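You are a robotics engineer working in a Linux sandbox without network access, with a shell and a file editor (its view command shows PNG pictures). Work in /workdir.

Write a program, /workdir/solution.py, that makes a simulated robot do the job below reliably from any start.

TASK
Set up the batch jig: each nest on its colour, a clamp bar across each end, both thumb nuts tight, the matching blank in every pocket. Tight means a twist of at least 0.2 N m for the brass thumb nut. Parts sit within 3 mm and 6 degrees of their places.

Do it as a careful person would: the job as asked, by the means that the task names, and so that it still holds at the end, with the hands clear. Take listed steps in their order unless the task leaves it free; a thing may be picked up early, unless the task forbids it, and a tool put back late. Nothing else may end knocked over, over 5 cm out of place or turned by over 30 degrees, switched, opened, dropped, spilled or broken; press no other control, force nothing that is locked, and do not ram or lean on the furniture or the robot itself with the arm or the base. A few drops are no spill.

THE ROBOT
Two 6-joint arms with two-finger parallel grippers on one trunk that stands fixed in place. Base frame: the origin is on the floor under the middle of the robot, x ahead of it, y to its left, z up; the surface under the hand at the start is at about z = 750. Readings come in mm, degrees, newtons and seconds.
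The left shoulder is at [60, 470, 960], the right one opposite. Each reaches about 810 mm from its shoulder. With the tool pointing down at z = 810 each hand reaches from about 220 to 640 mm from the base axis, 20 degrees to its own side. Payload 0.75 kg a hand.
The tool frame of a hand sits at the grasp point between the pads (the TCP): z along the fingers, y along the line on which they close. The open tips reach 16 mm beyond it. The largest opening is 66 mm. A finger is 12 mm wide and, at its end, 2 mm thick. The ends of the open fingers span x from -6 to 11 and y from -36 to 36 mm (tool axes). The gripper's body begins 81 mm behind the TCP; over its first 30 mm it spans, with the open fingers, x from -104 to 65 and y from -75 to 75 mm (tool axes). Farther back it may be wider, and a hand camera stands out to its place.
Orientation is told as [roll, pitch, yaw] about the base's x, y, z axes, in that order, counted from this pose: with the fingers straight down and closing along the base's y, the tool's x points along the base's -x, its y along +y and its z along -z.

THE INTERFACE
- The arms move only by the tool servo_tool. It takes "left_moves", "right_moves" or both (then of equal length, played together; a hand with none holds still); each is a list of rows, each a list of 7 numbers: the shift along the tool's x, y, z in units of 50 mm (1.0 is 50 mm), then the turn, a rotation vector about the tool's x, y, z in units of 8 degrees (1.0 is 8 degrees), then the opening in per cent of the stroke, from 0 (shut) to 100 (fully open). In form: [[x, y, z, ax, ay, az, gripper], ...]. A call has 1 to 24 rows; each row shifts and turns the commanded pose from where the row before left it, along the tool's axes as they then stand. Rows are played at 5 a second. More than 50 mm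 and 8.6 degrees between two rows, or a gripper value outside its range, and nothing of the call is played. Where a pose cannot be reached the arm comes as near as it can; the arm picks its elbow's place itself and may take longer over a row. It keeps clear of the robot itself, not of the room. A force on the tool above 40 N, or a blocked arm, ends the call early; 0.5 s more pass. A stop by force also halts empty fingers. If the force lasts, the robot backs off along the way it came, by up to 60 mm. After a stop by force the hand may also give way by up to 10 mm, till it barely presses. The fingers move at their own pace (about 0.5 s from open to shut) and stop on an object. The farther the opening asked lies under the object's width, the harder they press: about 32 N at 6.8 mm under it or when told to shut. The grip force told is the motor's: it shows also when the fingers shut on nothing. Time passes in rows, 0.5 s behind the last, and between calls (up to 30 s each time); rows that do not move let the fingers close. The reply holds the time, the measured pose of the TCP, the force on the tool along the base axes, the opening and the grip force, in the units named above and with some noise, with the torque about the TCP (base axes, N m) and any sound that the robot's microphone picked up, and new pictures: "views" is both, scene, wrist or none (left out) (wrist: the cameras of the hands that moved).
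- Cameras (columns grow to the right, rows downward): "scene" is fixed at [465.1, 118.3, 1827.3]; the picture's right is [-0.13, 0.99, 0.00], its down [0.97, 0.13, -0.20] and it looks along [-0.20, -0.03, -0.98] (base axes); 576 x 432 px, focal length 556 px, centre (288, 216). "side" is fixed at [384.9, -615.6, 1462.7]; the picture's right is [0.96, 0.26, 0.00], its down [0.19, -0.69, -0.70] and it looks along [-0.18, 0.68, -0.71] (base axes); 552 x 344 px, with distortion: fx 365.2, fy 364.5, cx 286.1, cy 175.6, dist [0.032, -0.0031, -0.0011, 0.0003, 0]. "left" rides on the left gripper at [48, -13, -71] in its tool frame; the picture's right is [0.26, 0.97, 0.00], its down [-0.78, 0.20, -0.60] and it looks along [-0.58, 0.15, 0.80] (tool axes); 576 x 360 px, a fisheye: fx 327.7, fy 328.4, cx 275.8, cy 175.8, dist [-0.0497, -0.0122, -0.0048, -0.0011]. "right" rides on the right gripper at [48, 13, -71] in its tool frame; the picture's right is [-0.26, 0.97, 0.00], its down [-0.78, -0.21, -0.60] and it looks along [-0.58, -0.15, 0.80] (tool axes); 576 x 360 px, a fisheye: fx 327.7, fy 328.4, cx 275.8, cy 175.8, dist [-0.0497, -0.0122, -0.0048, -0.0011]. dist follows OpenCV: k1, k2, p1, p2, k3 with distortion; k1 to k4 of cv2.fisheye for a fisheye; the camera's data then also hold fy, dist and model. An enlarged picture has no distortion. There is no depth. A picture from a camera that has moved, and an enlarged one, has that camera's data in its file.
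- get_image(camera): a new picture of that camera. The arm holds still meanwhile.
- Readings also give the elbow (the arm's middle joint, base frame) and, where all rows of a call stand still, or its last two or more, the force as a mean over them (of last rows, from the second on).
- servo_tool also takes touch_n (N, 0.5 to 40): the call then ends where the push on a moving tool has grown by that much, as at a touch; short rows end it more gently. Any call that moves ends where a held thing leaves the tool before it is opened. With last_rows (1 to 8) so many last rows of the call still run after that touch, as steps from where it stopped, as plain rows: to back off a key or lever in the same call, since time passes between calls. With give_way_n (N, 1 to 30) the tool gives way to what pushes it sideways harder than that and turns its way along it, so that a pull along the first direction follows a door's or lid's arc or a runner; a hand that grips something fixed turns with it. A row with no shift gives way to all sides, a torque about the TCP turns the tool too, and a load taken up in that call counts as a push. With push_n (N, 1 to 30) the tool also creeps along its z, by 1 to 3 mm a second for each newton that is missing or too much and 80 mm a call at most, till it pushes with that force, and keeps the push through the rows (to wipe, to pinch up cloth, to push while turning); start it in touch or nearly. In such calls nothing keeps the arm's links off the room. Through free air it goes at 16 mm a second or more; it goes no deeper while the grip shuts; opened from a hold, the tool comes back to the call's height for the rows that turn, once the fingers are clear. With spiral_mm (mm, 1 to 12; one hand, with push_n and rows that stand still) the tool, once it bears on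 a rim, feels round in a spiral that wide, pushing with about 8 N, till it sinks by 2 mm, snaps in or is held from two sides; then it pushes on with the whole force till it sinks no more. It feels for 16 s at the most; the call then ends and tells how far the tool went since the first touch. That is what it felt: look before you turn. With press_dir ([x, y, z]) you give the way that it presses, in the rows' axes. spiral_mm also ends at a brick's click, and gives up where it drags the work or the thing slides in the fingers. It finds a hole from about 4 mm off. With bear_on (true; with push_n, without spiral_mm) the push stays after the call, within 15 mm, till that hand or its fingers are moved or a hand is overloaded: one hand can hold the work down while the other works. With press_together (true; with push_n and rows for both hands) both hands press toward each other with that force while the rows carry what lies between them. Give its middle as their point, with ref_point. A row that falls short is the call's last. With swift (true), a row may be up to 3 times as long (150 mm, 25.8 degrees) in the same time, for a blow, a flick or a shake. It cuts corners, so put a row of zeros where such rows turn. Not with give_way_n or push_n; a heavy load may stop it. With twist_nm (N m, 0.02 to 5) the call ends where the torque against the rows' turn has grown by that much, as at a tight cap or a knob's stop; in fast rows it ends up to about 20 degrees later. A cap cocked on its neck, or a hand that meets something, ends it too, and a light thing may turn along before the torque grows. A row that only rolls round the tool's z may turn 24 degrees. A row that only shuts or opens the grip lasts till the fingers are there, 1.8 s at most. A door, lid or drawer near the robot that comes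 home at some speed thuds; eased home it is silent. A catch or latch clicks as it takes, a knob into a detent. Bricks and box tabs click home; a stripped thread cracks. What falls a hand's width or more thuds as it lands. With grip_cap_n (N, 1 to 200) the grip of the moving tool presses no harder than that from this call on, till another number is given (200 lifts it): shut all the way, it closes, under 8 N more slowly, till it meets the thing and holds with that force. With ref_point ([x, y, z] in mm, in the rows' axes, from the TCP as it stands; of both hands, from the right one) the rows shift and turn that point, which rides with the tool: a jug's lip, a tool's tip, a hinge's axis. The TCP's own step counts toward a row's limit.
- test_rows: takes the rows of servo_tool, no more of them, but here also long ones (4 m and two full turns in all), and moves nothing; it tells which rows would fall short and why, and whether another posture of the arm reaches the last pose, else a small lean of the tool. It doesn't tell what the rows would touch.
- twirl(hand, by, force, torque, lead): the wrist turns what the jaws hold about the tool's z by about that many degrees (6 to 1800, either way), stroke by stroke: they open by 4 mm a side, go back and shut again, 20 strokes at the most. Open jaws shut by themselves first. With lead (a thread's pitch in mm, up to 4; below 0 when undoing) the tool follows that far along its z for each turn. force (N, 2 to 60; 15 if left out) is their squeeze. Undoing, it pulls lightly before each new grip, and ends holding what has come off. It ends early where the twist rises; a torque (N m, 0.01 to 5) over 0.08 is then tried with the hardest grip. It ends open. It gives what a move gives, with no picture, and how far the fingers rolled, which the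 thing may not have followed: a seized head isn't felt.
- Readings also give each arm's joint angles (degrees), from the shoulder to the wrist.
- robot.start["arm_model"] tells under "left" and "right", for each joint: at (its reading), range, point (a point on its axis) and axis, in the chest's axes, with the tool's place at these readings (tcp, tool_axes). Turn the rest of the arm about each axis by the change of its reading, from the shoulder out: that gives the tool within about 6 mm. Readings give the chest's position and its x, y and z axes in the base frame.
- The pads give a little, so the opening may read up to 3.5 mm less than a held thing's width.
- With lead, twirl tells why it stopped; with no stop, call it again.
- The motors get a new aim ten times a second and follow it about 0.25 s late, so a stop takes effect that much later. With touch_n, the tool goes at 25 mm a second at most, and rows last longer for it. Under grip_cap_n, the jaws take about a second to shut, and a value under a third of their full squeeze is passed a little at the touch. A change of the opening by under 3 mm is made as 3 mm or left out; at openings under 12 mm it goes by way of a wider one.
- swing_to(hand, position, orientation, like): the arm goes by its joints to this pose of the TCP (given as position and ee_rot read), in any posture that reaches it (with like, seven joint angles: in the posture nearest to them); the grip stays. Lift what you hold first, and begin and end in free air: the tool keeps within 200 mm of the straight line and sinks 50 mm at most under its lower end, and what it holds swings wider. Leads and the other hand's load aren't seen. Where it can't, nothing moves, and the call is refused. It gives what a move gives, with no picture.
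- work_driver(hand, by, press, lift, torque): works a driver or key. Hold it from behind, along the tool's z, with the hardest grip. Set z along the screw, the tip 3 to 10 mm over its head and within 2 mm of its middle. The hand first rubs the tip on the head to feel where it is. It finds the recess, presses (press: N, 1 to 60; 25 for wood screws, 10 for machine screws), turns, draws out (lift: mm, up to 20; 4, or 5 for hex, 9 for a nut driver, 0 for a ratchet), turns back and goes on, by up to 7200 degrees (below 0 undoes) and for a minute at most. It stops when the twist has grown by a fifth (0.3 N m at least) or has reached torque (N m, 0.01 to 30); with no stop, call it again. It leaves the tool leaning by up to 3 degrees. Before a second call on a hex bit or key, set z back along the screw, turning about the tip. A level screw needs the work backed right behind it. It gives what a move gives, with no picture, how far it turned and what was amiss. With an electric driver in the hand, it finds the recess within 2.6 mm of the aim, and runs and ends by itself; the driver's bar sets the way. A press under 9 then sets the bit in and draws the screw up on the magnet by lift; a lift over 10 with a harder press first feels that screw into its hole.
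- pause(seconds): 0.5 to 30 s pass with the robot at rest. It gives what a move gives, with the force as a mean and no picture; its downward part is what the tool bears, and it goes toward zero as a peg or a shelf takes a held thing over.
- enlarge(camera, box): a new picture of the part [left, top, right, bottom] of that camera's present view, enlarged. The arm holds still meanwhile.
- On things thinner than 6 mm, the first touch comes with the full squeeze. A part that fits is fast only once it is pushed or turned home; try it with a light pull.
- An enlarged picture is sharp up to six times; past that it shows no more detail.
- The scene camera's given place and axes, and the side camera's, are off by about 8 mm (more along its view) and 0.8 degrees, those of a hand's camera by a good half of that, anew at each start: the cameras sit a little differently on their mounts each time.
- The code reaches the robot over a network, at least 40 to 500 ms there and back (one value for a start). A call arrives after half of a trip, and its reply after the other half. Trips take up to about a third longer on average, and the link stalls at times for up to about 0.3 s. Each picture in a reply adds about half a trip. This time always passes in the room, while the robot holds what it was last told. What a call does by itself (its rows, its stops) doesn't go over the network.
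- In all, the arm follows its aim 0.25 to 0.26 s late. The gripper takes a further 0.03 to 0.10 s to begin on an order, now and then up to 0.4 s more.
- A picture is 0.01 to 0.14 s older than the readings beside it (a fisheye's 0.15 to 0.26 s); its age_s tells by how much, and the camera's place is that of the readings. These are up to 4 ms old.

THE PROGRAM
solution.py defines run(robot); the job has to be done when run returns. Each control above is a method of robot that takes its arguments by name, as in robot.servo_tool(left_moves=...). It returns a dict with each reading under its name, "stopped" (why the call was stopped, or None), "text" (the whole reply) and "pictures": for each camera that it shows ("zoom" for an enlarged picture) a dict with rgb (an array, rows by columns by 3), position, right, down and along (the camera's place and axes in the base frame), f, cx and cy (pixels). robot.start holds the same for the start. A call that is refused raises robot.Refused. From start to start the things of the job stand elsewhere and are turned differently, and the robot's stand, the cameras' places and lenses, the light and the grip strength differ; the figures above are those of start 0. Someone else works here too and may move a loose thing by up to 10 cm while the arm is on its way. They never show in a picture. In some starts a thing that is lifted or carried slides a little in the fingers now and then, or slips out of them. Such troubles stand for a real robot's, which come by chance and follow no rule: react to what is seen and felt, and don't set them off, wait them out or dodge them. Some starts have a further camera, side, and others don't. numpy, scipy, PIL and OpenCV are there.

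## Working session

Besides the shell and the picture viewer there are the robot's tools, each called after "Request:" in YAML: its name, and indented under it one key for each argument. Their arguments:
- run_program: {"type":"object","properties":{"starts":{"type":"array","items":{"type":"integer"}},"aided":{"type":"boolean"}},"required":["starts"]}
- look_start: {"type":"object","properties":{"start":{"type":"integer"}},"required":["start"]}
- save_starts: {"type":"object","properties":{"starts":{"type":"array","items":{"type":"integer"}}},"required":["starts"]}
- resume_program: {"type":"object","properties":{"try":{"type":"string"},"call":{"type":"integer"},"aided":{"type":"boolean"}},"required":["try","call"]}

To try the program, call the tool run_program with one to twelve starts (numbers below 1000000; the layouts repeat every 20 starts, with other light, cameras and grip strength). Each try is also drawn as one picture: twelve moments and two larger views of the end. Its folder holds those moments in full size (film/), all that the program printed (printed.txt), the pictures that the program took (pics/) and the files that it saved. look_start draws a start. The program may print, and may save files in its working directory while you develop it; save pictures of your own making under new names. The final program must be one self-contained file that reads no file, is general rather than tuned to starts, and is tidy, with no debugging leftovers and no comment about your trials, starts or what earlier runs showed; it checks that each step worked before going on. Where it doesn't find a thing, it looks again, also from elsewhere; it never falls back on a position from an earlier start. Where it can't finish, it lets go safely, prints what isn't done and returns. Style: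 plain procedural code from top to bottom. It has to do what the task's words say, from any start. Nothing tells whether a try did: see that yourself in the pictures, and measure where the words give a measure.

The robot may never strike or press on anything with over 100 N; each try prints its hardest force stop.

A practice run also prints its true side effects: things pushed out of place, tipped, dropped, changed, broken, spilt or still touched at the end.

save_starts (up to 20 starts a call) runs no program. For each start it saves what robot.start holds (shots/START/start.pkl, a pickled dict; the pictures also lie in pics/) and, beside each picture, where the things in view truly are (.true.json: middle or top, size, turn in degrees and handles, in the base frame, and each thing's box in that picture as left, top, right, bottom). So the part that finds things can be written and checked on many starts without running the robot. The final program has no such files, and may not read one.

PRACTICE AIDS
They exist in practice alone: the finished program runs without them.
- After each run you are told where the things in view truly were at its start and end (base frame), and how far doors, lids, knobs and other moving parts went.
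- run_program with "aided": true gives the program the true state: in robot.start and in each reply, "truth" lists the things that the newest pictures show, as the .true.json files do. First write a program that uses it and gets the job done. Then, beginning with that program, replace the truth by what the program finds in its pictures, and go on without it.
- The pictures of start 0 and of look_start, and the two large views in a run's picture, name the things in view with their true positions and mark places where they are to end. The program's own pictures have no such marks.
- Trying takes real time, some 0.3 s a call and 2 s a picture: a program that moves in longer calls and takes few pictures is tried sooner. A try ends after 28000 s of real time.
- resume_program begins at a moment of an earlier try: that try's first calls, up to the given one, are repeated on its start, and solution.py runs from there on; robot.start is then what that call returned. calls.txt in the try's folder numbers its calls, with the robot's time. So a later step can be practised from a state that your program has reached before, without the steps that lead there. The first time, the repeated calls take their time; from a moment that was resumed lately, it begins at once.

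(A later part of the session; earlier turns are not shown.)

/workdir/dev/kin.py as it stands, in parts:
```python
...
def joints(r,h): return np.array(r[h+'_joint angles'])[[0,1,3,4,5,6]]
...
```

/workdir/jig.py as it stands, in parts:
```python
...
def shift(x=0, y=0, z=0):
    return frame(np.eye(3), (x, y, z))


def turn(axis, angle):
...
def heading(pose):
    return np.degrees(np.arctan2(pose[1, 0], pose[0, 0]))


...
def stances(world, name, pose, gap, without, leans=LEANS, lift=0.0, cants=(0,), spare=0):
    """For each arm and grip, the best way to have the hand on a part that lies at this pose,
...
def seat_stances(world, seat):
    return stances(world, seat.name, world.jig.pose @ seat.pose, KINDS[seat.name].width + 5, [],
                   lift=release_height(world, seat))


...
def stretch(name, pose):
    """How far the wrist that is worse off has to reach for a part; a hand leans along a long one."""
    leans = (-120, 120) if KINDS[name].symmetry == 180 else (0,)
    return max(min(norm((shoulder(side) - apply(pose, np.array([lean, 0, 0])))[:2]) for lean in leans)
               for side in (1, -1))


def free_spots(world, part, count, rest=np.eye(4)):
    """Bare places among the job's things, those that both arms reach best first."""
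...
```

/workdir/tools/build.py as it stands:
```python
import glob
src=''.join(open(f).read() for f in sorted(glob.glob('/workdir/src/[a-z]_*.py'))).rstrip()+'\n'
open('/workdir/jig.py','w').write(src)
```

```bash
cd /workdir; cat > tools/an46.py <<'E'
from dv import *
w=pickle.load(open('runs/029_start5/ck/0447.pkl','rb'))
print(w.bounds,[a.base for a in w.arms],[ (p.name,p.pose[:2,3].round(),round(heading(p.pose))) for p in w.parts if not p.seat])
seat=[s for s in w.seats if not s.done][0]
end=seat_stances(w,seat)
part=[p for p in w.parts if p.name=='bar' and not p.seat][0]
for pose in (part.pose,shift(460.4,-94.6,750)@turn('z',135)):
  for sp in (0,1,2,3):
    st=stances(w,'bar',pose,32,[part],spare=sp); print(sp,{k:(round(v.cost,1),v.joints[1:3].round()) for k,v in st.items() if k[0]=='left'})
sp=free_spots(w,part,48)
for s in sp[:24]:
    print(s[:2,3].round(),round(heading(s)),round(stretch('bar',s)),[{k[1:]:round(v.cost,1) for k,v in stances(w,'bar',s,32,[part],spare=x).items() if k[0]=='left'} for x in (0,3)])
E
python tools/an46.py | sed 's/np.float64//g'
```

```text
(array([ 388.44, -490.6 ]), array([626.11, 410.69])) [array([6.19, 7.87, 2.17]), array([1.41, 5.75, 3.56])] [('cube', array([ 440., -268.]), 54), ('cube', array([415.,  -9.]), 77), ('hexagon', array([399., -88.]), 45), ('seal', array([ 468., -169.]), 2), ('nut', array([ 416., -167.]), 1), ('bar', array([458., -95.]), 135), ('seal', array([ 548., -184.]), 1), ('nut', array([ 475., -453.]), 0), ('hexagon', array([ 585., -479.]), 23), ('cube', array([414.,  64.]), 79), ('seal', array([417., 150.]), -6), ('hexagon', array([ 497., -239.]), 57)]
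0 {}
1 {}
2 {}
3 {}
0 {('left', -29, -40): ((1.7), array([57., 60.]))}
1 {('left', -29, -40): ((1.7), array([57., 60.]))}
2 {}
3 {}
[460. -95.] 135 574 [{(-29, -40): (1.7)}, {}]
[ 484. -107.] 150 608 [{(35, -40): (2.4)}, {(35, -40): (2.4)}]
[484. -95.] 165 616 [{}, {}]
[ 520. -119.] 150 638 [{}, {}]
[484. -95.] 0 641 [{}, {}]
[ 472. -131.] 165 642 [{}, {}]
[ 520. -107.] 165 645 [{}, {}]
[ 448. -131.] 0 658 [{}, {}]
[ 556. -119.] 150 658 [{}, {}]
[520. -95.] 0 659 [{}, {}]
[ 556. -131.] 135 660 [{}, {}]
[ 556. -107.] 165 665 [{}, {}]
[ 508. -143.] 90 666 [{}, {}]
[ 484. -131.] 0 673 [{}, {}]
[ 472. -107.] 15 676 [{}, {}]
[412. 241.] 75 677 [{(0, 0): (0.0), (0, -22): (0.0), (0, -40): (0.0), (8, 0): (0.0), (8, -22): (0.0), (8, -40): (0.0), (-8, 0): (0.0), (-8, -22): (0.0), (-8, -40): (0.0), (16, 0): (0.0), (16, -22): (0.0), (16, -40): (0.0), (-16, 0): (0.0), (-16, -22): (0.0), (-16, -40): (0.0), (23, 0): (0.0), (23, -22): (0.0), (23, -40): (0.0), (-23, 0): (0.0), (-23, -22): (0.0), (-23, -40): (0.1), (29, 0): (0.1), (29, -22): (0.1), (29, -40): (0.1), (-29, 0): (0.1), (-29, -22): (0.1), (-29, -40): (0.1), (35, 0): (0.1), (35, -22): (0.1), (35, -40): (0.2), (40, 0): (0.1), (40, -22): (0.1), (40, -40): (0.2)}, {(0, 0): (0.0), (0, -22): (0.0), (0, -40): (0.0), (8, 0): (0.0), (8, -22): (0.0), (8, -40): (0.0), (-8, 0): (0.0), (-8, -22): (0.0), (-8, -40): (0.0), (16, 0): (0.0), (16, -22): (0.0), (16, -40): (0.0), (-16, 0): (0.0), (-16, -22): (0.0), (-16, -40): (0.0), (23, 0): (0.0), (23, -22): (0.0), (23, -40): (0.0), (-23, 0): (0.0), (-23, -22): (0.0), (-23, -40): (0.1), (29, 0): (0.1), (29, -22): (0.1), (29, -40): (0.1), (-29, 0): (0.1), (-29, -22): (0.1), (-29, -40): (0.1), (35, 0): (0.1), (35, -22): (0.1), (35, -40): (0.2), (40, 0): (0.1), (40, -22): (0.1), (40, -40): (0.2)}]
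[ 568. -143.] 120 678 [{}, {}]
[556. -95.] 0 679 [{}, {}]
[472. 217.] 60 682 [{(0, 0): (0.0), (0, -22): (0.0), (0, -40): (0.0), (8, 0): (0.0), (8, -22): (0.0), (8, -40): (0.0), (-8, 0): (0.0), (-8, -22): (0.0), (-8, -40): (0.0), (16, 0): (0.0), (16, -22): (0.0), (16, -40): (0.0), (-16, 0): (0.0), (-16, -22): (0.0), (-16, -40): (0.0), (23, 0): (0.1), (23, -22): (0.1), (23, -40): (0.1), (-23, 0): (0.1), (-23, -22): (0.1), (-23, -40): (0.1), (29, 0): (0.1), (29, -22): (0.1), (29, -40): (0.1), (-29, 0): (0.1), (-29, -22): (0.1), (-29, -40): (0.1), (35, 0): (0.1), (35, -22): (0.1), (35, -40): (0.1), (40, 0): (0.1), (40, -22): (0.1), (40, -40): (0.1)}, {(0, 0): (0.0), (0, -22): (0.0), (0, -40): (0.0), (8, 0): (0.0), (8, -22): (0.0), (8, -40): (0.0), (-8, 0): (0.0), (-8, -22): (0.0), (-8, -40): (0.0), (16, 0): (0.0), (16, -22): (0.0), (16, -40): (0.0), (-16, 0): (0.0), (-16, -22): (0.0), (-16, -40): (0.0), (23, 0): (0.1), (23, -22): (0.1), (23, -40): (0.1), (-23, 0): (0.1), (-23, -22): (0.1), (-23, -40): (0.1), (29, 0): (0.1), (29, -22): (0.1), (29, -40): (0.1), (-29, 0): (0.1), (-29, -22): (0.1), (-29, -40): (0.1), (35, 0): (0.1), (35, -22): (0.1), (35, -40): (0.1), (40, 0): (0.1), (40, -22): (0.1), (40, -40): (0.1)}]
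[400. 241.] 90 682 [{(0, 0): (0.0), (0, -22): (0.0), (0, -40): (0.0), (8, 0): (0.0), (8, -22): (0.0), (8, -40): (0.0), (-8, 0): (0.0), (-8, -22): (0.0), (-8, -40): (0.0), (16, 0): (0.0), (16, -22): (0.0), (16, -40): (0.0), (-16, 0): (0.0), (-16, -22): (0.0), (-16, -40): (0.0), (23, 0): (0.0), (23, -22): (0.0), (23, -40): (0.0), (-23, 0): (0.0), (-23, -22): (0.0), (-23, -40): (0.0), (29, 0): (0.0), (29, -22): (0.0), (29, -40): (0.0), (-29, 0): (0.0), (-29, -22): (0.0), (-29, -40): (0.3), (35, 0): (0.1), (35, -22): (0.0), (35, -40): (0.3), (40, 0): (0.1), (40, -22): (0.1), (40, -40): (0.4)}, {(0, 0): (0.0), (0, -22): (0.0), (0, -40): (0.0), (8, 0): (0.0), (8, -22): (0.0), (8, -40): (0.0), (-8, 0): (0.0), (-8, -22): (0.0), (-8, -40): (0.0), (16, 0): (0.0), (16, -22): (0.0), (16, -40): (0.0), (-16, 0): (0.0), (-16, -22): (0.0), (-16, -40): (0.0), (23, 0): (0.0), (23, -22): (0.0), (23, -40): (0.0), (-23, 0): (0.0), (-23, -22): (0.0), (-23, -40): (0.0), (29, 0): (0.0), (29, -22): (0.0), (29, -40): (0.0), (-29, 0): (0.0), (-29, -22): (0.0), (-29, -40): (0.3), (35, 0): (0.1), (35, -22): (0.0), (35, -40): (0.3), (40, 0): (0.1), (40, -22): (0.1), (40, -40): (0.4)}]
[436. 241.] 60 685 [{(0, 0): (0.0), (0, -22): (0.0), (0, -40): (0.0), (8, 0): (0.0), (8, -22): (0.0), (8, -40): (0.0), (-8, 0): (0.0), (-8, -22): (0.0), (-8, -40): (0.0), (16, 0): (0.0), (16, -22): (0.0), (16, -40): (0.0), (-16, 0): (0.0), (-16, -22): (0.0), (-16, -40): (0.0), (23, 0): (0.1), (23, -22): (0.1), (23, -40): (0.1), (-23, 0): (0.1), (-23, -22): (0.1), (-23, -40): (0.1), (29, 0): (0.1), (29, -22): (0.1), (29, -40): (0.1), (-29, 0): (0.1), (-29, -22): (0.1), (-29, -40): (0.1), (35, 0): (0.1), (35, -22): (0.1), (35, -40): (0.1), (40, 0): (0.1), (40, -22): (0.1), (40, -40): (0.1)}, {(0, 0): (0.0), (0, -22): (0.0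), (0, -40): (0.0), (8, 0): (0.0), (8, -22): (0.0), (8, -40): (0.0), (-8, 0): (0.0), (-8, -22): (0.0), (-8, -40): (0.0), (16, 0): (0.0), (16, -22): (0.0), (16, -40): (0.0), (-16, 0): (0.0), (-16, -22): (0.0), (-16, -40): (0.0), (23, 0): (0.1), (23, -22): (0.1), (23, -40): (0.1), (-23, 0): (0.1), (-23, -22): (0.1), (-23, -40): (0.1), (29, 0): (0.1), (29, -22): (0.1), (29, -40): (0.1), (-29, 0): (0.1), (-29, -22): (0.1), (-29, -40): (0.1), (35, 0): (0.1), (35, -22): (0.1), (35, -40): (0.1), (40, 0): (0.1), (40, -22): (0.1), (40, -40): (0.1)}]
[448. 229.] 45 685 [{(0, 0): (0.0), (0, -22): (0.0), (0, -40): (0.0), (8, 0): (0.0), (8, -22): (0.0), (8, -40): (0.0), (-8, 0): (0.0), (-8, -22): (0.0), (-8, -40): (0.0), (16, 0): (0.0), (16, -22): (0.0), (16, -40): (0.0), (-16, 0): (0.0), (-16, -22): (0.0), (-16, -40): (0.0), (23, 0): (0.0), (23, -22): (0.0), (23, -40): (0.0), (-23, 0): (0.0), (-23, -22): (0.0), (-23, -40): (0.0), (29, 0): (0.1), (29, -22): (0.1), (29, -40): (0.1), (-29, 0): (0.1), (-29, -22): (0.1), (-29, -40): (0.1), (35, 0): (0.1), (35, -22): (0.1), (35, -40): (0.1), (40, 0): (0.1), (40, -22): (0.1), (40, -40): (0.1)}, {(0, 0): (0.0), (0, -22): (0.0), (0, -40): (0.0), (8, 0): (0.0), (8, -22): (0.0), (8, -40): (0.0), (-8, 0): (0.0), (-8, -22): (0.0), (-8, -40): (0.0), (16, 0): (0.0), (16, -22): (0.0), (16, -40): (0.0), (-16, 0): (0.0), (-16, -22): (0.0), (-16, -40): (0.0), (23, 0): (0.0), (23, -22): (0.0), (23, -40): (0.0), (-23, 0): (0.0), (-23, -22): (0.0), (-23, -40): (0.0), (29, 0): (0.1), (29, -22): (0.1), (29, -40): (0.1), (-29, 0): (0.1), (-29, -22): (0.1), (-29, -40): (0.1), (35, 0): (0.1), (35, -22): (0.1), (35, -40): (0.1), (40, 0): (0.1), (40, -22): (0.1), (40, -40): (0.1)}]
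[ 544. -143.] 165 688 [{}, {}]
[448. 217.] 30 689 [{(0, 0): (0.0), (0, -22): (0.0), (0, -40): (0.0), (8, 0): (0.0), (8, -22): (0.0), (8, -40): (0.0), (-8, 0): (0.0), (-8, -22): (0.0), (-8, -40): (0.0), (16, 0): (0.0), (16, -22): (0.0), (16, -40): (0.0), (-16, 0): (0.0), (-16, -22): (0.0), (-16, -40): (0.0), (23, 0): (0.0), (23, -22): (0.0), (23, -40): (0.0), (-23, 0): (0.0), (-23, -22): (0.0), (-23, -40): (0.0), (29, 0): (0.0), (29, -22): (0.0), (29, -40): (0.0), (-29, 0): (0.0), (-29, -22): (0.0), (-29, -40): (0.0), (35, 0): (0.1), (35, -22): (0.1), (35, -40): (0.1), (40, 0): (0.1), (40, -22): (0.1), (40, -40): (0.1)}, {(0, 0): (0.0), (0, -22): (0.0), (0, -40): (0.0), (8, 0): (0.0), (8, -22): (0.0), (8, -40): (0.0), (-8, 0): (0.0), (-8, -22): (0.0), (-8, -40): (0.0), (16, 0): (0.0), (16, -22): (0.0), (16, -40): (0.0), (-16, 0): (0.0), (-16, -22): (0.0), (-16, -40): (0.0), (23, 0): (0.0), (23, -22): (0.0), (23, -40): (0.0), (-23, 0): (0.0), (-23, -22): (0.0), (-23, -40): (0.0), (29, 0): (0.0), (29, -22): (0.0), (29, -40): (0.0), (-29, 0): (0.0), (-29, -22): (0.0), (-29, -40): (0.0), (35, 0): (0.1), (35, -22): (0.1), (35, -40): (0.1), (40, 0): (0.1), (40, -22): (0.1), (40, -40): (0.1)}]
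```

```bash
cd /workdir; ls; ls src tools dev | head -150; wc -l src/*.py
```

```text
__pycache__
dev
dev_solution.py
jig.py
pics
resume.txt
runs
shots
solution.py
src
start0
tools
view
dev:
__pycache__
cal7.py
e1.py
e10.py
e11.py
e12.py
e13.py
e14.py
e15.py
e16.py
e17.py
e18.py
e2.py
e3.py
e4.py
e5.py
e6.py
e7.py
e8.py
e9.py
kin.py
src_026
src_before_031
vis0.py

src:
a_head.py
b_shapes.py
c_vision.py
d_arms.py
e_calibrate.py
f_survey.py
g_plan.py
h_handle.py
i_seat.py
j_job.py

tools:
__pycache__
an1.py
an10.py
an11.py
an12.py
an13.py
an14.py
an15.py
an16.py
an17.py
an18.py
an19.py
an2.py
an20.py
an21.py
an22.py
an23.py
an24.py
an25.py
an26.py
an27.py
an28.py
an29.py
an3.py
an30.py
an31.py
an32.py
an33.py
an34.py
an35.py
an36.py
an37.py
an38.py
an39.py
an4.py
an40.py
an41.py
an42.py
an43.py
an44.py
an45.py
an46.py
an5.py
an6.py
an7.py
an8.py
an9.py
build.py
calls.py
common.py
dv.py
ed.py
layouts.py
meas.py
mont.py
plot.py
sheet.py
times.py
wrap.py
   72 src/a_head.py
  160 src/b_shapes.py
  217 src/c_vision.py
  271 src/d_arms.py
  115 src/e_calibrate.py
  179 src/f_survey.py
  154 src/g_plan.py
  106 src/h_handle.py
  196 src/i_seat.py
   96 src/j_job.py
 1566 total
```

```bash
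cd /workdir; cat src/a_head.py src/b_shapes.py src/c_vision.py
```

```text
"""Set up the batch jig: nests, clamp bars, thumb nuts, blanks.

The fixed camera finds the things. Each arm is calibrated on the jig with its hand camera, and
every grip and every insertion is aimed by fitting edge models of the parts to hand pictures.
Lengths are in mm, angles in degrees; poses are 4 x 4 matrices in a frame whose table is level.
"""
import itertools
from types import SimpleNamespace as Record

import cv2
import numpy as np
from numpy.linalg import inv, norm
from scipy.optimize import least_squares
from scipy.spatial import ConvexHull
from scipy.spatial.transform import Rotation


class Trouble(Exception):
    """A step did not go as it should; the table has to be looked over again."""


# ---------------------------------------------------------------- poses

def frame(axes, origin=(0, 0, 0)):
    pose = np.eye(4)
    pose[:3, :3], pose[:3, 3] = axes, origin
    return pose


def shift(x=0, y=0, z=0):
    return frame(np.eye(3), (x, y, z))


def turn(axis, angle):
    i, j = {'x': (1, 2), 'y': (2, 0), 'z': (0, 1)}[axis]
    pose = np.eye(4)
    pose[i, i] = pose[j, j] = np.cos(np.radians(angle))
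    pose[j, i] = np.sin(np.radians(angle))
    pose[i, j] = -pose[j, i]
    return pose


def from_six(six):
    """The pose of a shift and a rotation vector."""
    return frame(Rotation.from_rotvec(six[3:], degrees=True).as_matrix(), six[:3])


def to_six(pose):
    return np.r_[pose[:3, 3], Rotation.from_matrix(pose[:3, :3]).as_rotvec(degrees=True)]


def apply(pose, points):
    return points @ pose[:3, :3].T + pose[:3, 3]


def heading(pose):
    return np.degrees(np.arctan2(pose[1, 0], pose[0, 0]))


def tilt(pose):
    return np.degrees(np.arccos(np.clip(pose[2, 2], -1, 1)))


def level(pose, z):
    """The same place and heading, lying flat at height z."""
    return shift(*pose[:2, 3], z) @ turn('z', heading(pose))


def apart(a, b):
    return norm(a[:2, 3] - b[:2, 3])


# ---------------------------------------------------------------- shapes

def polygon(corners, across):
    a = 2 * np.pi * np.arange(corners) / corners
    return across / 2 * np.c_[np.cos(a), np.sin(a)]


def circle(diameter):
    return polygon(40 if diameter > 15 else 16, diameter)


def hexagon(across_flats):
    return polygon(6, across_flats / np.cos(np.pi / 6))


def rectangle(length, width):
    return np.array([[1, -1], [1, 1], [-1, 1], [-1, -1]]) * [length / 2, width / 2]


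def layer(outline, z):
    return np.c_[outline, np.full(len(outline), z)]


def edge_samples(a, b, face1, face2, step):
    """Rows of point, direction and the two face normals along the edge from a to b."""
    count = int(np.ceil(norm(b - a) / step))
    points = a + np.outer((np.arange(count) + 0.5) / count, b - a)
    return np.hstack([points, np.tile(np.r_[(b - a) / norm(b - a), face1, face2], (count, 1))])


def solid(corners, step=2.0, marks=(), fillet=0.5):
    """A convex body; marks are the outlines of holes and prints on its top."""
    hull = ConvexHull(corners)
    normals, edges = hull.equations[:, :3], []
    for f, k in itertools.product(range(len(normals)), range(3)):
        g = hull.neighbors[f, k]
        if g > f and normals[f] @ normals[g] < 0.999:
            a, b = corners[np.delete(hull.simplices[f], k)]
            inset = 0.29 * fillet * (normals[f] + normals[g]) * (normals[f] @ normals[g] < 0.3)
            edges.append(edge_samples(a - inset, b - inset, normals[f], normals[g], step))
    up = np.array([0, 0, 1.0])
    for outline in marks:
        ring = layer(outline, corners[:, 2].max())
        edges += [edge_samples(a, b, up, 0 * up, step) for a, b in zip(ring, np.roll(ring, -1, 0))]
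    return Record(corners=corners, planes=np.unique(hull.equations.round(4), axis=0),
                  edges=np.vstack(edges))


def prism(outline, low, high, **more):
    return solid(np.vstack([layer(outline, low), layer(outline, high)]), **more)


def patches(colour, xs, ys, z):
    return colour, layer(np.array(list(itertools.product(xs, ys)), float), z)


def kind(solids, paint, symmetry, height, width=0, pinch=0, offsets=(0,), fallen=()):
    """symmetry: the turn that leaves it the same; width: across the grip; pinch: the height
    of the finger tips over its foot; offsets: where along its length it may be taken;
    fallen: the other ways in which it can lie."""
    return Record(solids=solids, paint=paint, symmetry=symmetry, height=height, width=width,
                  pinch=pinch, offsets=offsets, rests=[np.eye(4), *fallen])


def on_side(width, middle):
    return shift(z=width / 2) @ turn('y', 90) @ shift(z=-middle)


def nest_kind(colour, pocket):
    marks = [pocket + [x, 0] for x in POCKETS] + [circle(9) + [x, 0] for x in (-PIN, PIN)]
    return kind([prism(rectangle(196, 41), 0, 10, marks=marks)],
                [patches(colour, (-70, -23.5, 23.5, 70), (-14, -7, 0, 7, 14), 10)],
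                180, 10, 41, 1.5, (0, -24, -45, -70))


def blank_kind(colour, outline, symmetry, width, fallen=()):
    spots = np.linspace(-6, 6, 5)
    return kind([prism(outline, 0, 24, step=1.2)], [patches(colour, spots, spots, 24)],
                symmetry, 24, width, 12, fallen=fallen)


def jig_kind():
    half = np.array([[110.5, -8.6], [110.5, 8.6], [68, 8.6], [68, 11.8], [-68, 11.8], [-68, 8.6]])
    stripes = [np.vstack([half, -half]) + [0, y] for y in ROWS.values()]
    solids = [prism(rectangle(226, 156), 0, PLATE, marks=stripes, step=3)]
    for x, y in itertools.product((-PIN, PIN), ROWS.values()):
        top, tip = (39, 4.6) if y else (STUD, 6.4)
        rings = [layer(polygon(12, d) + [x, y], z) for d, z in ((8, PLATE), (8, top - 3), (tip, top))]
        solids.append(solid(np.vstack(rings), step=6))
    paint = [patches(colour, (-104, -97, -72, 72, 97, 104), (y - 4, y + 4), PLATE)
             for colour, y in ROWS.items()]
    return kind(solids, paint, 360, PLATE)


def nut_kind():
    head = [layer(circle(d), z) for d, z in ((26.3, 9), (26.3, 19.5), (24.1, 21))]
    solids = [solid(np.vstack(head), 1.2, [circle(8.85)], fillet=0), prism(circle(16), 0, 9)]
    return kind(solids, [('brass', layer(circle(14), 21))], 0, 21, 26, 10,
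                fallen=[on_side(26, 15), shift(z=21) @ turn('y', 180)])


TABLE = 750.0
PLATE, STUD = 14.0, 42.0                    # heights over the table
PIN, POCKETS = 84.0, (-47.0, 0.0, 47.0)     # places along a nest
ROWS = {'red': -45.0, 'green': 45.0, 'blue': 0.0}
BLANKS = {'seal': 'red', 'hexagon': 'green', 'cube': 'blue'}
KINDS = {
    'jig': jig_kind(),
    'red nest': nest_kind('red', circle(28)),
    'green nest': nest_kind('green', hexagon(25.6)),
    'blue nest': nest_kind('blue', rectangle(25, 25)),
    'bar': kind([prism(rectangle(118, 18), 0, 10,
                       marks=[circle(9.4) + [y, 0] for y in ROWS.values()])],
                [patches('black', (-33, -22, -12, 12, 22, 33), (-4, 0, 4), 10)],
                180, 10, 18, 1.5, (0, -22, -40)),
    'nut': nut_kind(),
    'seal': blank_kind('brass', circle(27), 0, 27, [on_side(27, 12)]),
    'hexagon': blank_kind('copper', hexagon(24.6), 60, 24.6, [on_side(24.6, 12) @ turn('z', 30)]),
    'cube': blank_kind('steel', rectangle(24, 24), 90, 24),
}


def bodies(name, pose):
    return [(pose, body) for body in KINDS[name].solids]


def middle(name, pose):
    return apply(pose, np.array([0, 0, KINDS[name].height / 2]))


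def finger_solids():
    """The wedge and the knuckle of the finger on the +y side, at an opening of zero."""
    wedge = np.array([[-1.6, 0, 16], [8.4, 0, 16], [-1.6, 1.6, 16], [8.4, 1.6, 16],
                      [-17.1, 4.05, -30], [17.2, 5, -30], [-17.1, 21, -30], [17.8, 21, -30]])
    profile = [(-18, -30), (18, -30), (28, -42), (32, -52), (30, -75), (-28, -75)]
    knuckle = np.array([[x, y, z] for x, z in profile for y in (4.5, 21 - (z + 30) / 3)], float)
    return [solid(wedge, 1.5, fillet=0), solid(knuckle, 5, fillet=0)]


FINGER = finger_solids()
PAD = 3.2       # the middle of the finger tips along the tool's x
HOUSING = np.vstack([solid(np.array(list(itertools.product(*box)), float), 8).edges[:, :3] for box in (
    ((-28, 28), (-76, 76), (-99, -79)), ((40, 66), (-23, 23), (-100, -72)),
    ((-110, -68), (-21, 21), (-138, -97)), ((-36, 36), (-36, 36), (-230, -99)))])


def fingers(tool, gap):
    return [(tool @ np.diag([1, side, 1, 1]) @ shift(y=gap / 2), body)
            for side in (1, -1) for body in FINGER]


def outline_points(model):
    return np.vstack([apply(pose, np.vstack([body.corners, body.edges[::2, :3]]))
                      for pose, body in model])


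def hand_points(gap):
    return np.vstack([outline_points(fingers(np.eye(4), gap)), HOUSING])


# ---------------------------------------------------------------- pictures

SWELL = 0.4    # pixels


def make_view(picture, pose=None):
    """A picture with its lens and its camera's pose."""
    if pose is None:
        pose = frame(np.array([picture['right'], picture['down'], picture['along']]).T,
                     picture['position'])
    rgb = cv2.GaussianBlur(np.asarray(picture['rgb'], np.float32), (0, 0), 0.6)
    return Record(rgb=rgb, pose=pose, centre=np.array([picture['cx'], picture['cy']]) - 0.5,
                  focal=np.array([picture['f'], picture.get('fy', picture['f'])]),
                  fisheye=picture['dist'] if picture.get('model') == 'fisheye' else None)


def project(view, points):
    local = apply(inv(view.pose), points)
    if view.fisheye is None:
        scale = 1 / np.maximum(local[..., 2], 1e-3)
    else:
        radius = np.hypot(local[..., 0], local[..., 1]) + 1e-9
        angle = np.minimum(np.arctan2(radius, local[..., 2]), 1.2)
        scale = angle * np.polyval([*view.fisheye[3::-1], 1], angle ** 2) / radius
    return local[..., :2] * scale[..., None] * view.focal + view.centre


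def in_picture(view, pixels, border=2):
    return ((pixels > border) & (pixels < np.array(view.rgb.shape[1::-1]) - 1 - border)).all(-1)


def sample(view, pixels):
    return cv2.remap(view.rgb, pixels.astype(np.float32), None, cv2.INTER_LINEAR,
                     borderMode=cv2.BORDER_REPLICATE)


def hidden(view, points, screens):
    """Which points have one of the (pose, solid) screens between them and the camera."""
    covered = np.zeros(len(points), bool)
    for pose, body in screens:
        local, eye = apply(inv(pose), points), apply(inv(pose), view.pose[:3, 3])
        start = local @ body.planes[:, :3].T + body.planes[:, 3]
        end = body.planes[:, :3] @ eye + body.planes[:, 3]
        crossing = start / (start - end + 1e-9)
        enter = np.where(start > end, crossing, 0).max(1)
        leave = np.where(start < end, crossing, 1).min(1)
        covered |= np.maximum(enter, 0) < np.minimum(leave, 1)
    return covered


def visible_edges(view, model, screens):
    """The edges of the model that the camera can see: points, directions, the way out of the
    body where they are its outline, and weights."""
    found = []
    for k, (pose, body) in enumerate(model):
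        sight = apply(inv(pose), view.pose[:3, 3]) - body.edges[:, :3]
        face1, face2 = body.edges[:, 6:9], body.edges[:, 9:12]
        front1, front2 = ((sight * face).sum(1) / norm(sight, axis=1) for face in (face1, face2))
        crease = (np.minimum(front1, front2) > 0.15) & ((face1 * face2).sum(1) < 0.8)
        outward = (face1 + face2) * (front1 * front2 < 0)[:, None]
        rows = np.c_[apply(pose, body.edges[:, :3]), body.edges[:, 3:6] @ pose[:3, :3].T,
                     outward @ pose[:3, :3].T, np.where(crease, 0.5, 1)]
        rows = rows[crease | ((front1 > 0) != (front2 > 0))]
        rows = rows[in_picture(view, project(view, rows[:, :3]), 4)]
        found.append(rows[~hidden(view, rows[:, :3], model[:k] + model[k + 1:] + screens)])
    return np.hsplit(np.vstack(found), [3, 6, 9])


def edge_peaks(view, pixels, along, across, reach):
    """Places and strengths of the colour steps on a line across each edge point."""
    steps = np.arange(-reach - 1, reach + 1.01, 0.5)
    lines = pixels[:, None] + steps[:, None] * across[:, None]
    colours = sum(sample(view, lines + k * along[:, None]) for k in (-1.2, 0, 1.2)) / 3
    slope = norm(colours[:, 2:] - colours[:, :-2], axis=2)
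    before, here, after = slope[:, :-2], slope[:, 1:-1], slope[:, 2:]
    places = steps[2:-2] + 0.25 * (before - after) / np.minimum(before - 2 * here + after, -1e-6)
    peak = (here > before) & (here >= after)
    return np.where(peak, places, 0), peak * here ** 2 / (here ** 2 + 50)


def fit(view, model, pose, play, screens=(), blur=4.0):
    """Move the model, a list of (pose, solid) that rides with pose, onto the picture's edges.

    play: how far each of the six coordinates may be off, in the axes of pose; blur: how many
    pixels the edges may be off at first. A seventh coordinate lets the outline swell or shrink
    a little, as light and shadow make it. Gives the new pose, the share of the edges that was
    found, and the spread that is left."""
    prior, now = np.diag(1 / np.square([*play, SWELL])), pose
    for width in np.geomspace(blur, 0.7, 2 + int(np.log2(blur) * 1.5)):
        moved = now @ inv(pose)
        points, ways, outward, trust = visible_edges(view, [(moved @ p, b) for p, b in model], list(screens))
        if len(points) < 12:
            return Record(pose=pose, share=0.0, count=0, spread=np.diag(np.square(play)))
        pixels = project(view, points)
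        along = project(view, points + 0.05 * ways) - pixels
        along /= norm(along, axis=1)[:, None] + 1e-12
        across = along[:, ::-1] * [1, -1]
        places, strength = edge_peaks(view, pixels, along, across, np.ceil(2.5 * width))
        local = apply(inv(now), points)
        nudged = [apply(now @ from_six(0.01 * e), local) for e in np.eye(6)] + [points + 0.01 * outward]
        slopes = np.stack([((project(view, p) - pixels) * across).sum(1) / 0.01 for p in nudged], 1)
        slopes[:, 6] = np.sign(slopes[:, 6].round(3))
        step, gone = np.zeros(7), np.r_[to_six(inv(pose) @ now), 0]
        for _ in range(4):
            near = strength * np.exp(-0.5 * ((places - (slopes @ step)[:, None]) / width) ** 2)
            total = near.sum(1) + 1e-9
            weight = trust[:, 0] * total / (total + 0.15)
            weight *= min(1, 40 / weight.sum()) / (0.5 * width) ** 2
            spread = inv(slopes.T @ (slopes * weight[:, None]) + prior)
            step = spread @ (slopes.T @ (weight * (near * places).sum(1) / total) - prior @ gone)
        now = now @ from_six(step[:6])
    match = (strength * np.exp(-0.5 * (places - (slopes @ step)[:, None]) ** 2)).max(1)
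    return Record(pose=now, share=np.average(match, weights=trust[:, 0]), count=len(match), spread=spread[:6, :6])


def edge_field(rgb):
    """How clear an edge each pixel lies on, times the cosine and sine of twice its direction."""
    gx, gy = (cv2.Sobel(rgb, -1, *order, scale=1 / 8) for order in ((1, 0), (0, 1)))
    strength = (gx * gx + gy * gy).sum(2) + 40
    return np.dstack([f.sum(2) / strength for f in (gy * gy - gx * gx, -2 * gx * gy)])


def sweep(view, name, rest, low, high, headings, grain, count):
    """The likeliest poses of a thing that lies as at rest, but turned and with its middle
    between low and high, by the edge directions in a plan view at the height of its outline."""
    edges = KINDS[name].solids[0].edges
    ups = np.c_[edges[:, 6:9] @ rest[2, :3], edges[:, 9:] @ rest[2, :3]]
    sharp = (edges[:, 6:9] * edges[:, 9:]).sum(1) < 0.9
    edges = edges[(ups.max(1) > 0.05) & (sharp | (ups.min(1) < 0.05))]
    points, ways = apply(rest, edges[:, :3]), edges[:, 3:6] @ rest[:3, :3].T
    rim = int(norm(points[:, :2], axis=1).max() / grain) + 3
    xs, ys = (np.arange(a - rim * grain, b + rim * grain, grain) for a, b in zip(low, high))
    pixels = project(view, np.dstack([*np.meshgrid(xs, ys), np.full((len(ys), len(xs)), points[:, 2].mean())]))
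    field = edge_field(cv2.GaussianBlur(sample(view, pixels), (0, 0), 0.7))
    field[~in_picture(view, pixels)] = 0
    scores = []
    for angle in headings:
        spots = np.round(apply(turn('z', angle), points)[:, 1::-1] / grain).astype(int) + rim
        doubled = 2 * (np.arctan2(ways[:, 1], ways[:, 0]) + np.radians(angle))
        pattern = np.zeros((2 * rim + 1, 2 * rim + 1, 2), np.float32)
        np.add.at(pattern, tuple(spots.T), np.c_[np.cos(doubled), np.sin(doubled)])
        scores.append(cv2.matchTemplate(field, pattern, cv2.TM_CCORR))
    best, angles = np.max(scores, 0), np.asarray(headings)[np.argmax(scores, 0)]
    peaks = np.argwhere(best == cv2.dilate(best, np.ones((9, 9), np.uint8)))
    peaks = peaks[np.argsort(-best[tuple(peaks.T)])[:count]]
    return [shift(xs[j + rim], ys[i + rim]) @ turn('z', angles[i, j]) @ rest for i, j in peaks]


# Each colour is one or more boxes of (hue, saturation, value), from low to high.
COLOURS = {
    'red': [((-20, 0.22, 0.2), (9, 1, 1))],
    'green': [((115, 0.22, 0.15), (178, 1, 1))],
    'blue': [((200, 0.38, 0.2), (245, 1, 1))],
    'black': [((120, 0, 0), (290, 0.55, 0.5)), ((-60, 0, 0), (300, 0.2, 0.5))],
    'brass': [((37, 0.2, 0.25), (80, 1, 1))],
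    'copper': [((14, 0.2, 0.25), (40, 1, 1))],
    'steel': [((130, 0, 0.3), (250, 0.4, 1)), ((-60, 0, 0.3), (300, 0.15, 1))],
}


def colour_match(view, name, pose, screens=()):
    """The share of a thing's top that has the right colour; glare counts as nearly right.
    A quarter of the top has to be in view."""
    votes, count = [], 0
    if tilt(pose) > 45:
        pose = shift(*middle(name, pose)) @ shift(z=-KINDS[name].height / 2)
    for colour, spots in KINDS[name].paint:
        points = apply(pose, spots)
        rgb = sample(view, project(view, points)[None]) / 255
        hsv = cv2.cvtColor(rgb, cv2.COLOR_RGB2HSV)[0]
        hsv[:, 0] = (hsv[:, 0] + 60) % 360 - 60
        right = np.any([((hsv >= a) & (hsv <= b)).all(1) for a, b in COLOURS[colour]], 0)
        glare = (rgb[0, :, :2] > 0.94).all(1)
        seen = in_picture(view, project(view, points)) & ~hidden(view, points, screens)
        votes += list(np.maximum(right, 0.8 * glare)[seen])
        count += len(points)
    return (sum(votes) + 0.5) / (max(len(votes), count / 4) + 1)


def judge(view, name, pose, play, screens=(), blur=3.0):
    """Fit one thing and score it by its edges and its colour."""
    result = fit(view, bodies(name, pose), pose, play, screens, blur)
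    result.name, result.seat = name, None
    result.score = result.share * (0.4 + 0.6 * colour_match(view, name, result.pose, screens))
    return result


def encloses(thing, point, margin=0.0):
    """Whether the point lies in the box round a thing, widened by margin."""
    shape = KINDS[thing.name]
    half = np.r_[shape.solids[0].corners[:, :2].max(0), shape.height / 2]
    return bool((abs(apply(inv(thing.pose), point) - [0, 0, half[2]]) < half + margin + [0, 0, 3]).all())


def sightings(view, name, low, high, count, screens=(), taken=(), rest=shift(z=TABLE),
              play=(5, 5, 0.5, 0.2, 0.2, 5)):
    """Places between low and high where the picture may show such a thing, best first."""
    long, lying = KINDS[name].symmetry >= 180, 45 < tilt(rest) < 135
    headings = np.arange(0, 180 if long or lying else KINDS[name].symmetry or 1, 2.5 if long else 10)
    poses = sweep(view, name, rest, low, high, headings, 2 if long else 1, 4 * count)
    poses = [p for p in poses if not any(encloses(t, middle(name, p)) for t in taken)][:count]
    if name == 'jig' or name == 'nut' and lying:
        poses += [p @ inv(rest) @ turn('z', 180) @ rest for p in poses]
    return sorted((judge(view, name, p, play, screens) for p in poses), key=lambda f: -f.score)


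def choose(found, wanted, least):
    """The best sightings that do not overlap, as many of each name as are wanted."""
    chosen = []
    for f in sorted(found, key=lambda f: -f.score):
        room = wanted.count(f.name) > [c.name for c in chosen].count(f.name)
        if room and f.score > least and not any(
                encloses(a, middle(b.name, b.pose), 5) for c in chosen for a, b in ((c, f), (f, c))):
            chosen.append(f)
    return chosen
```

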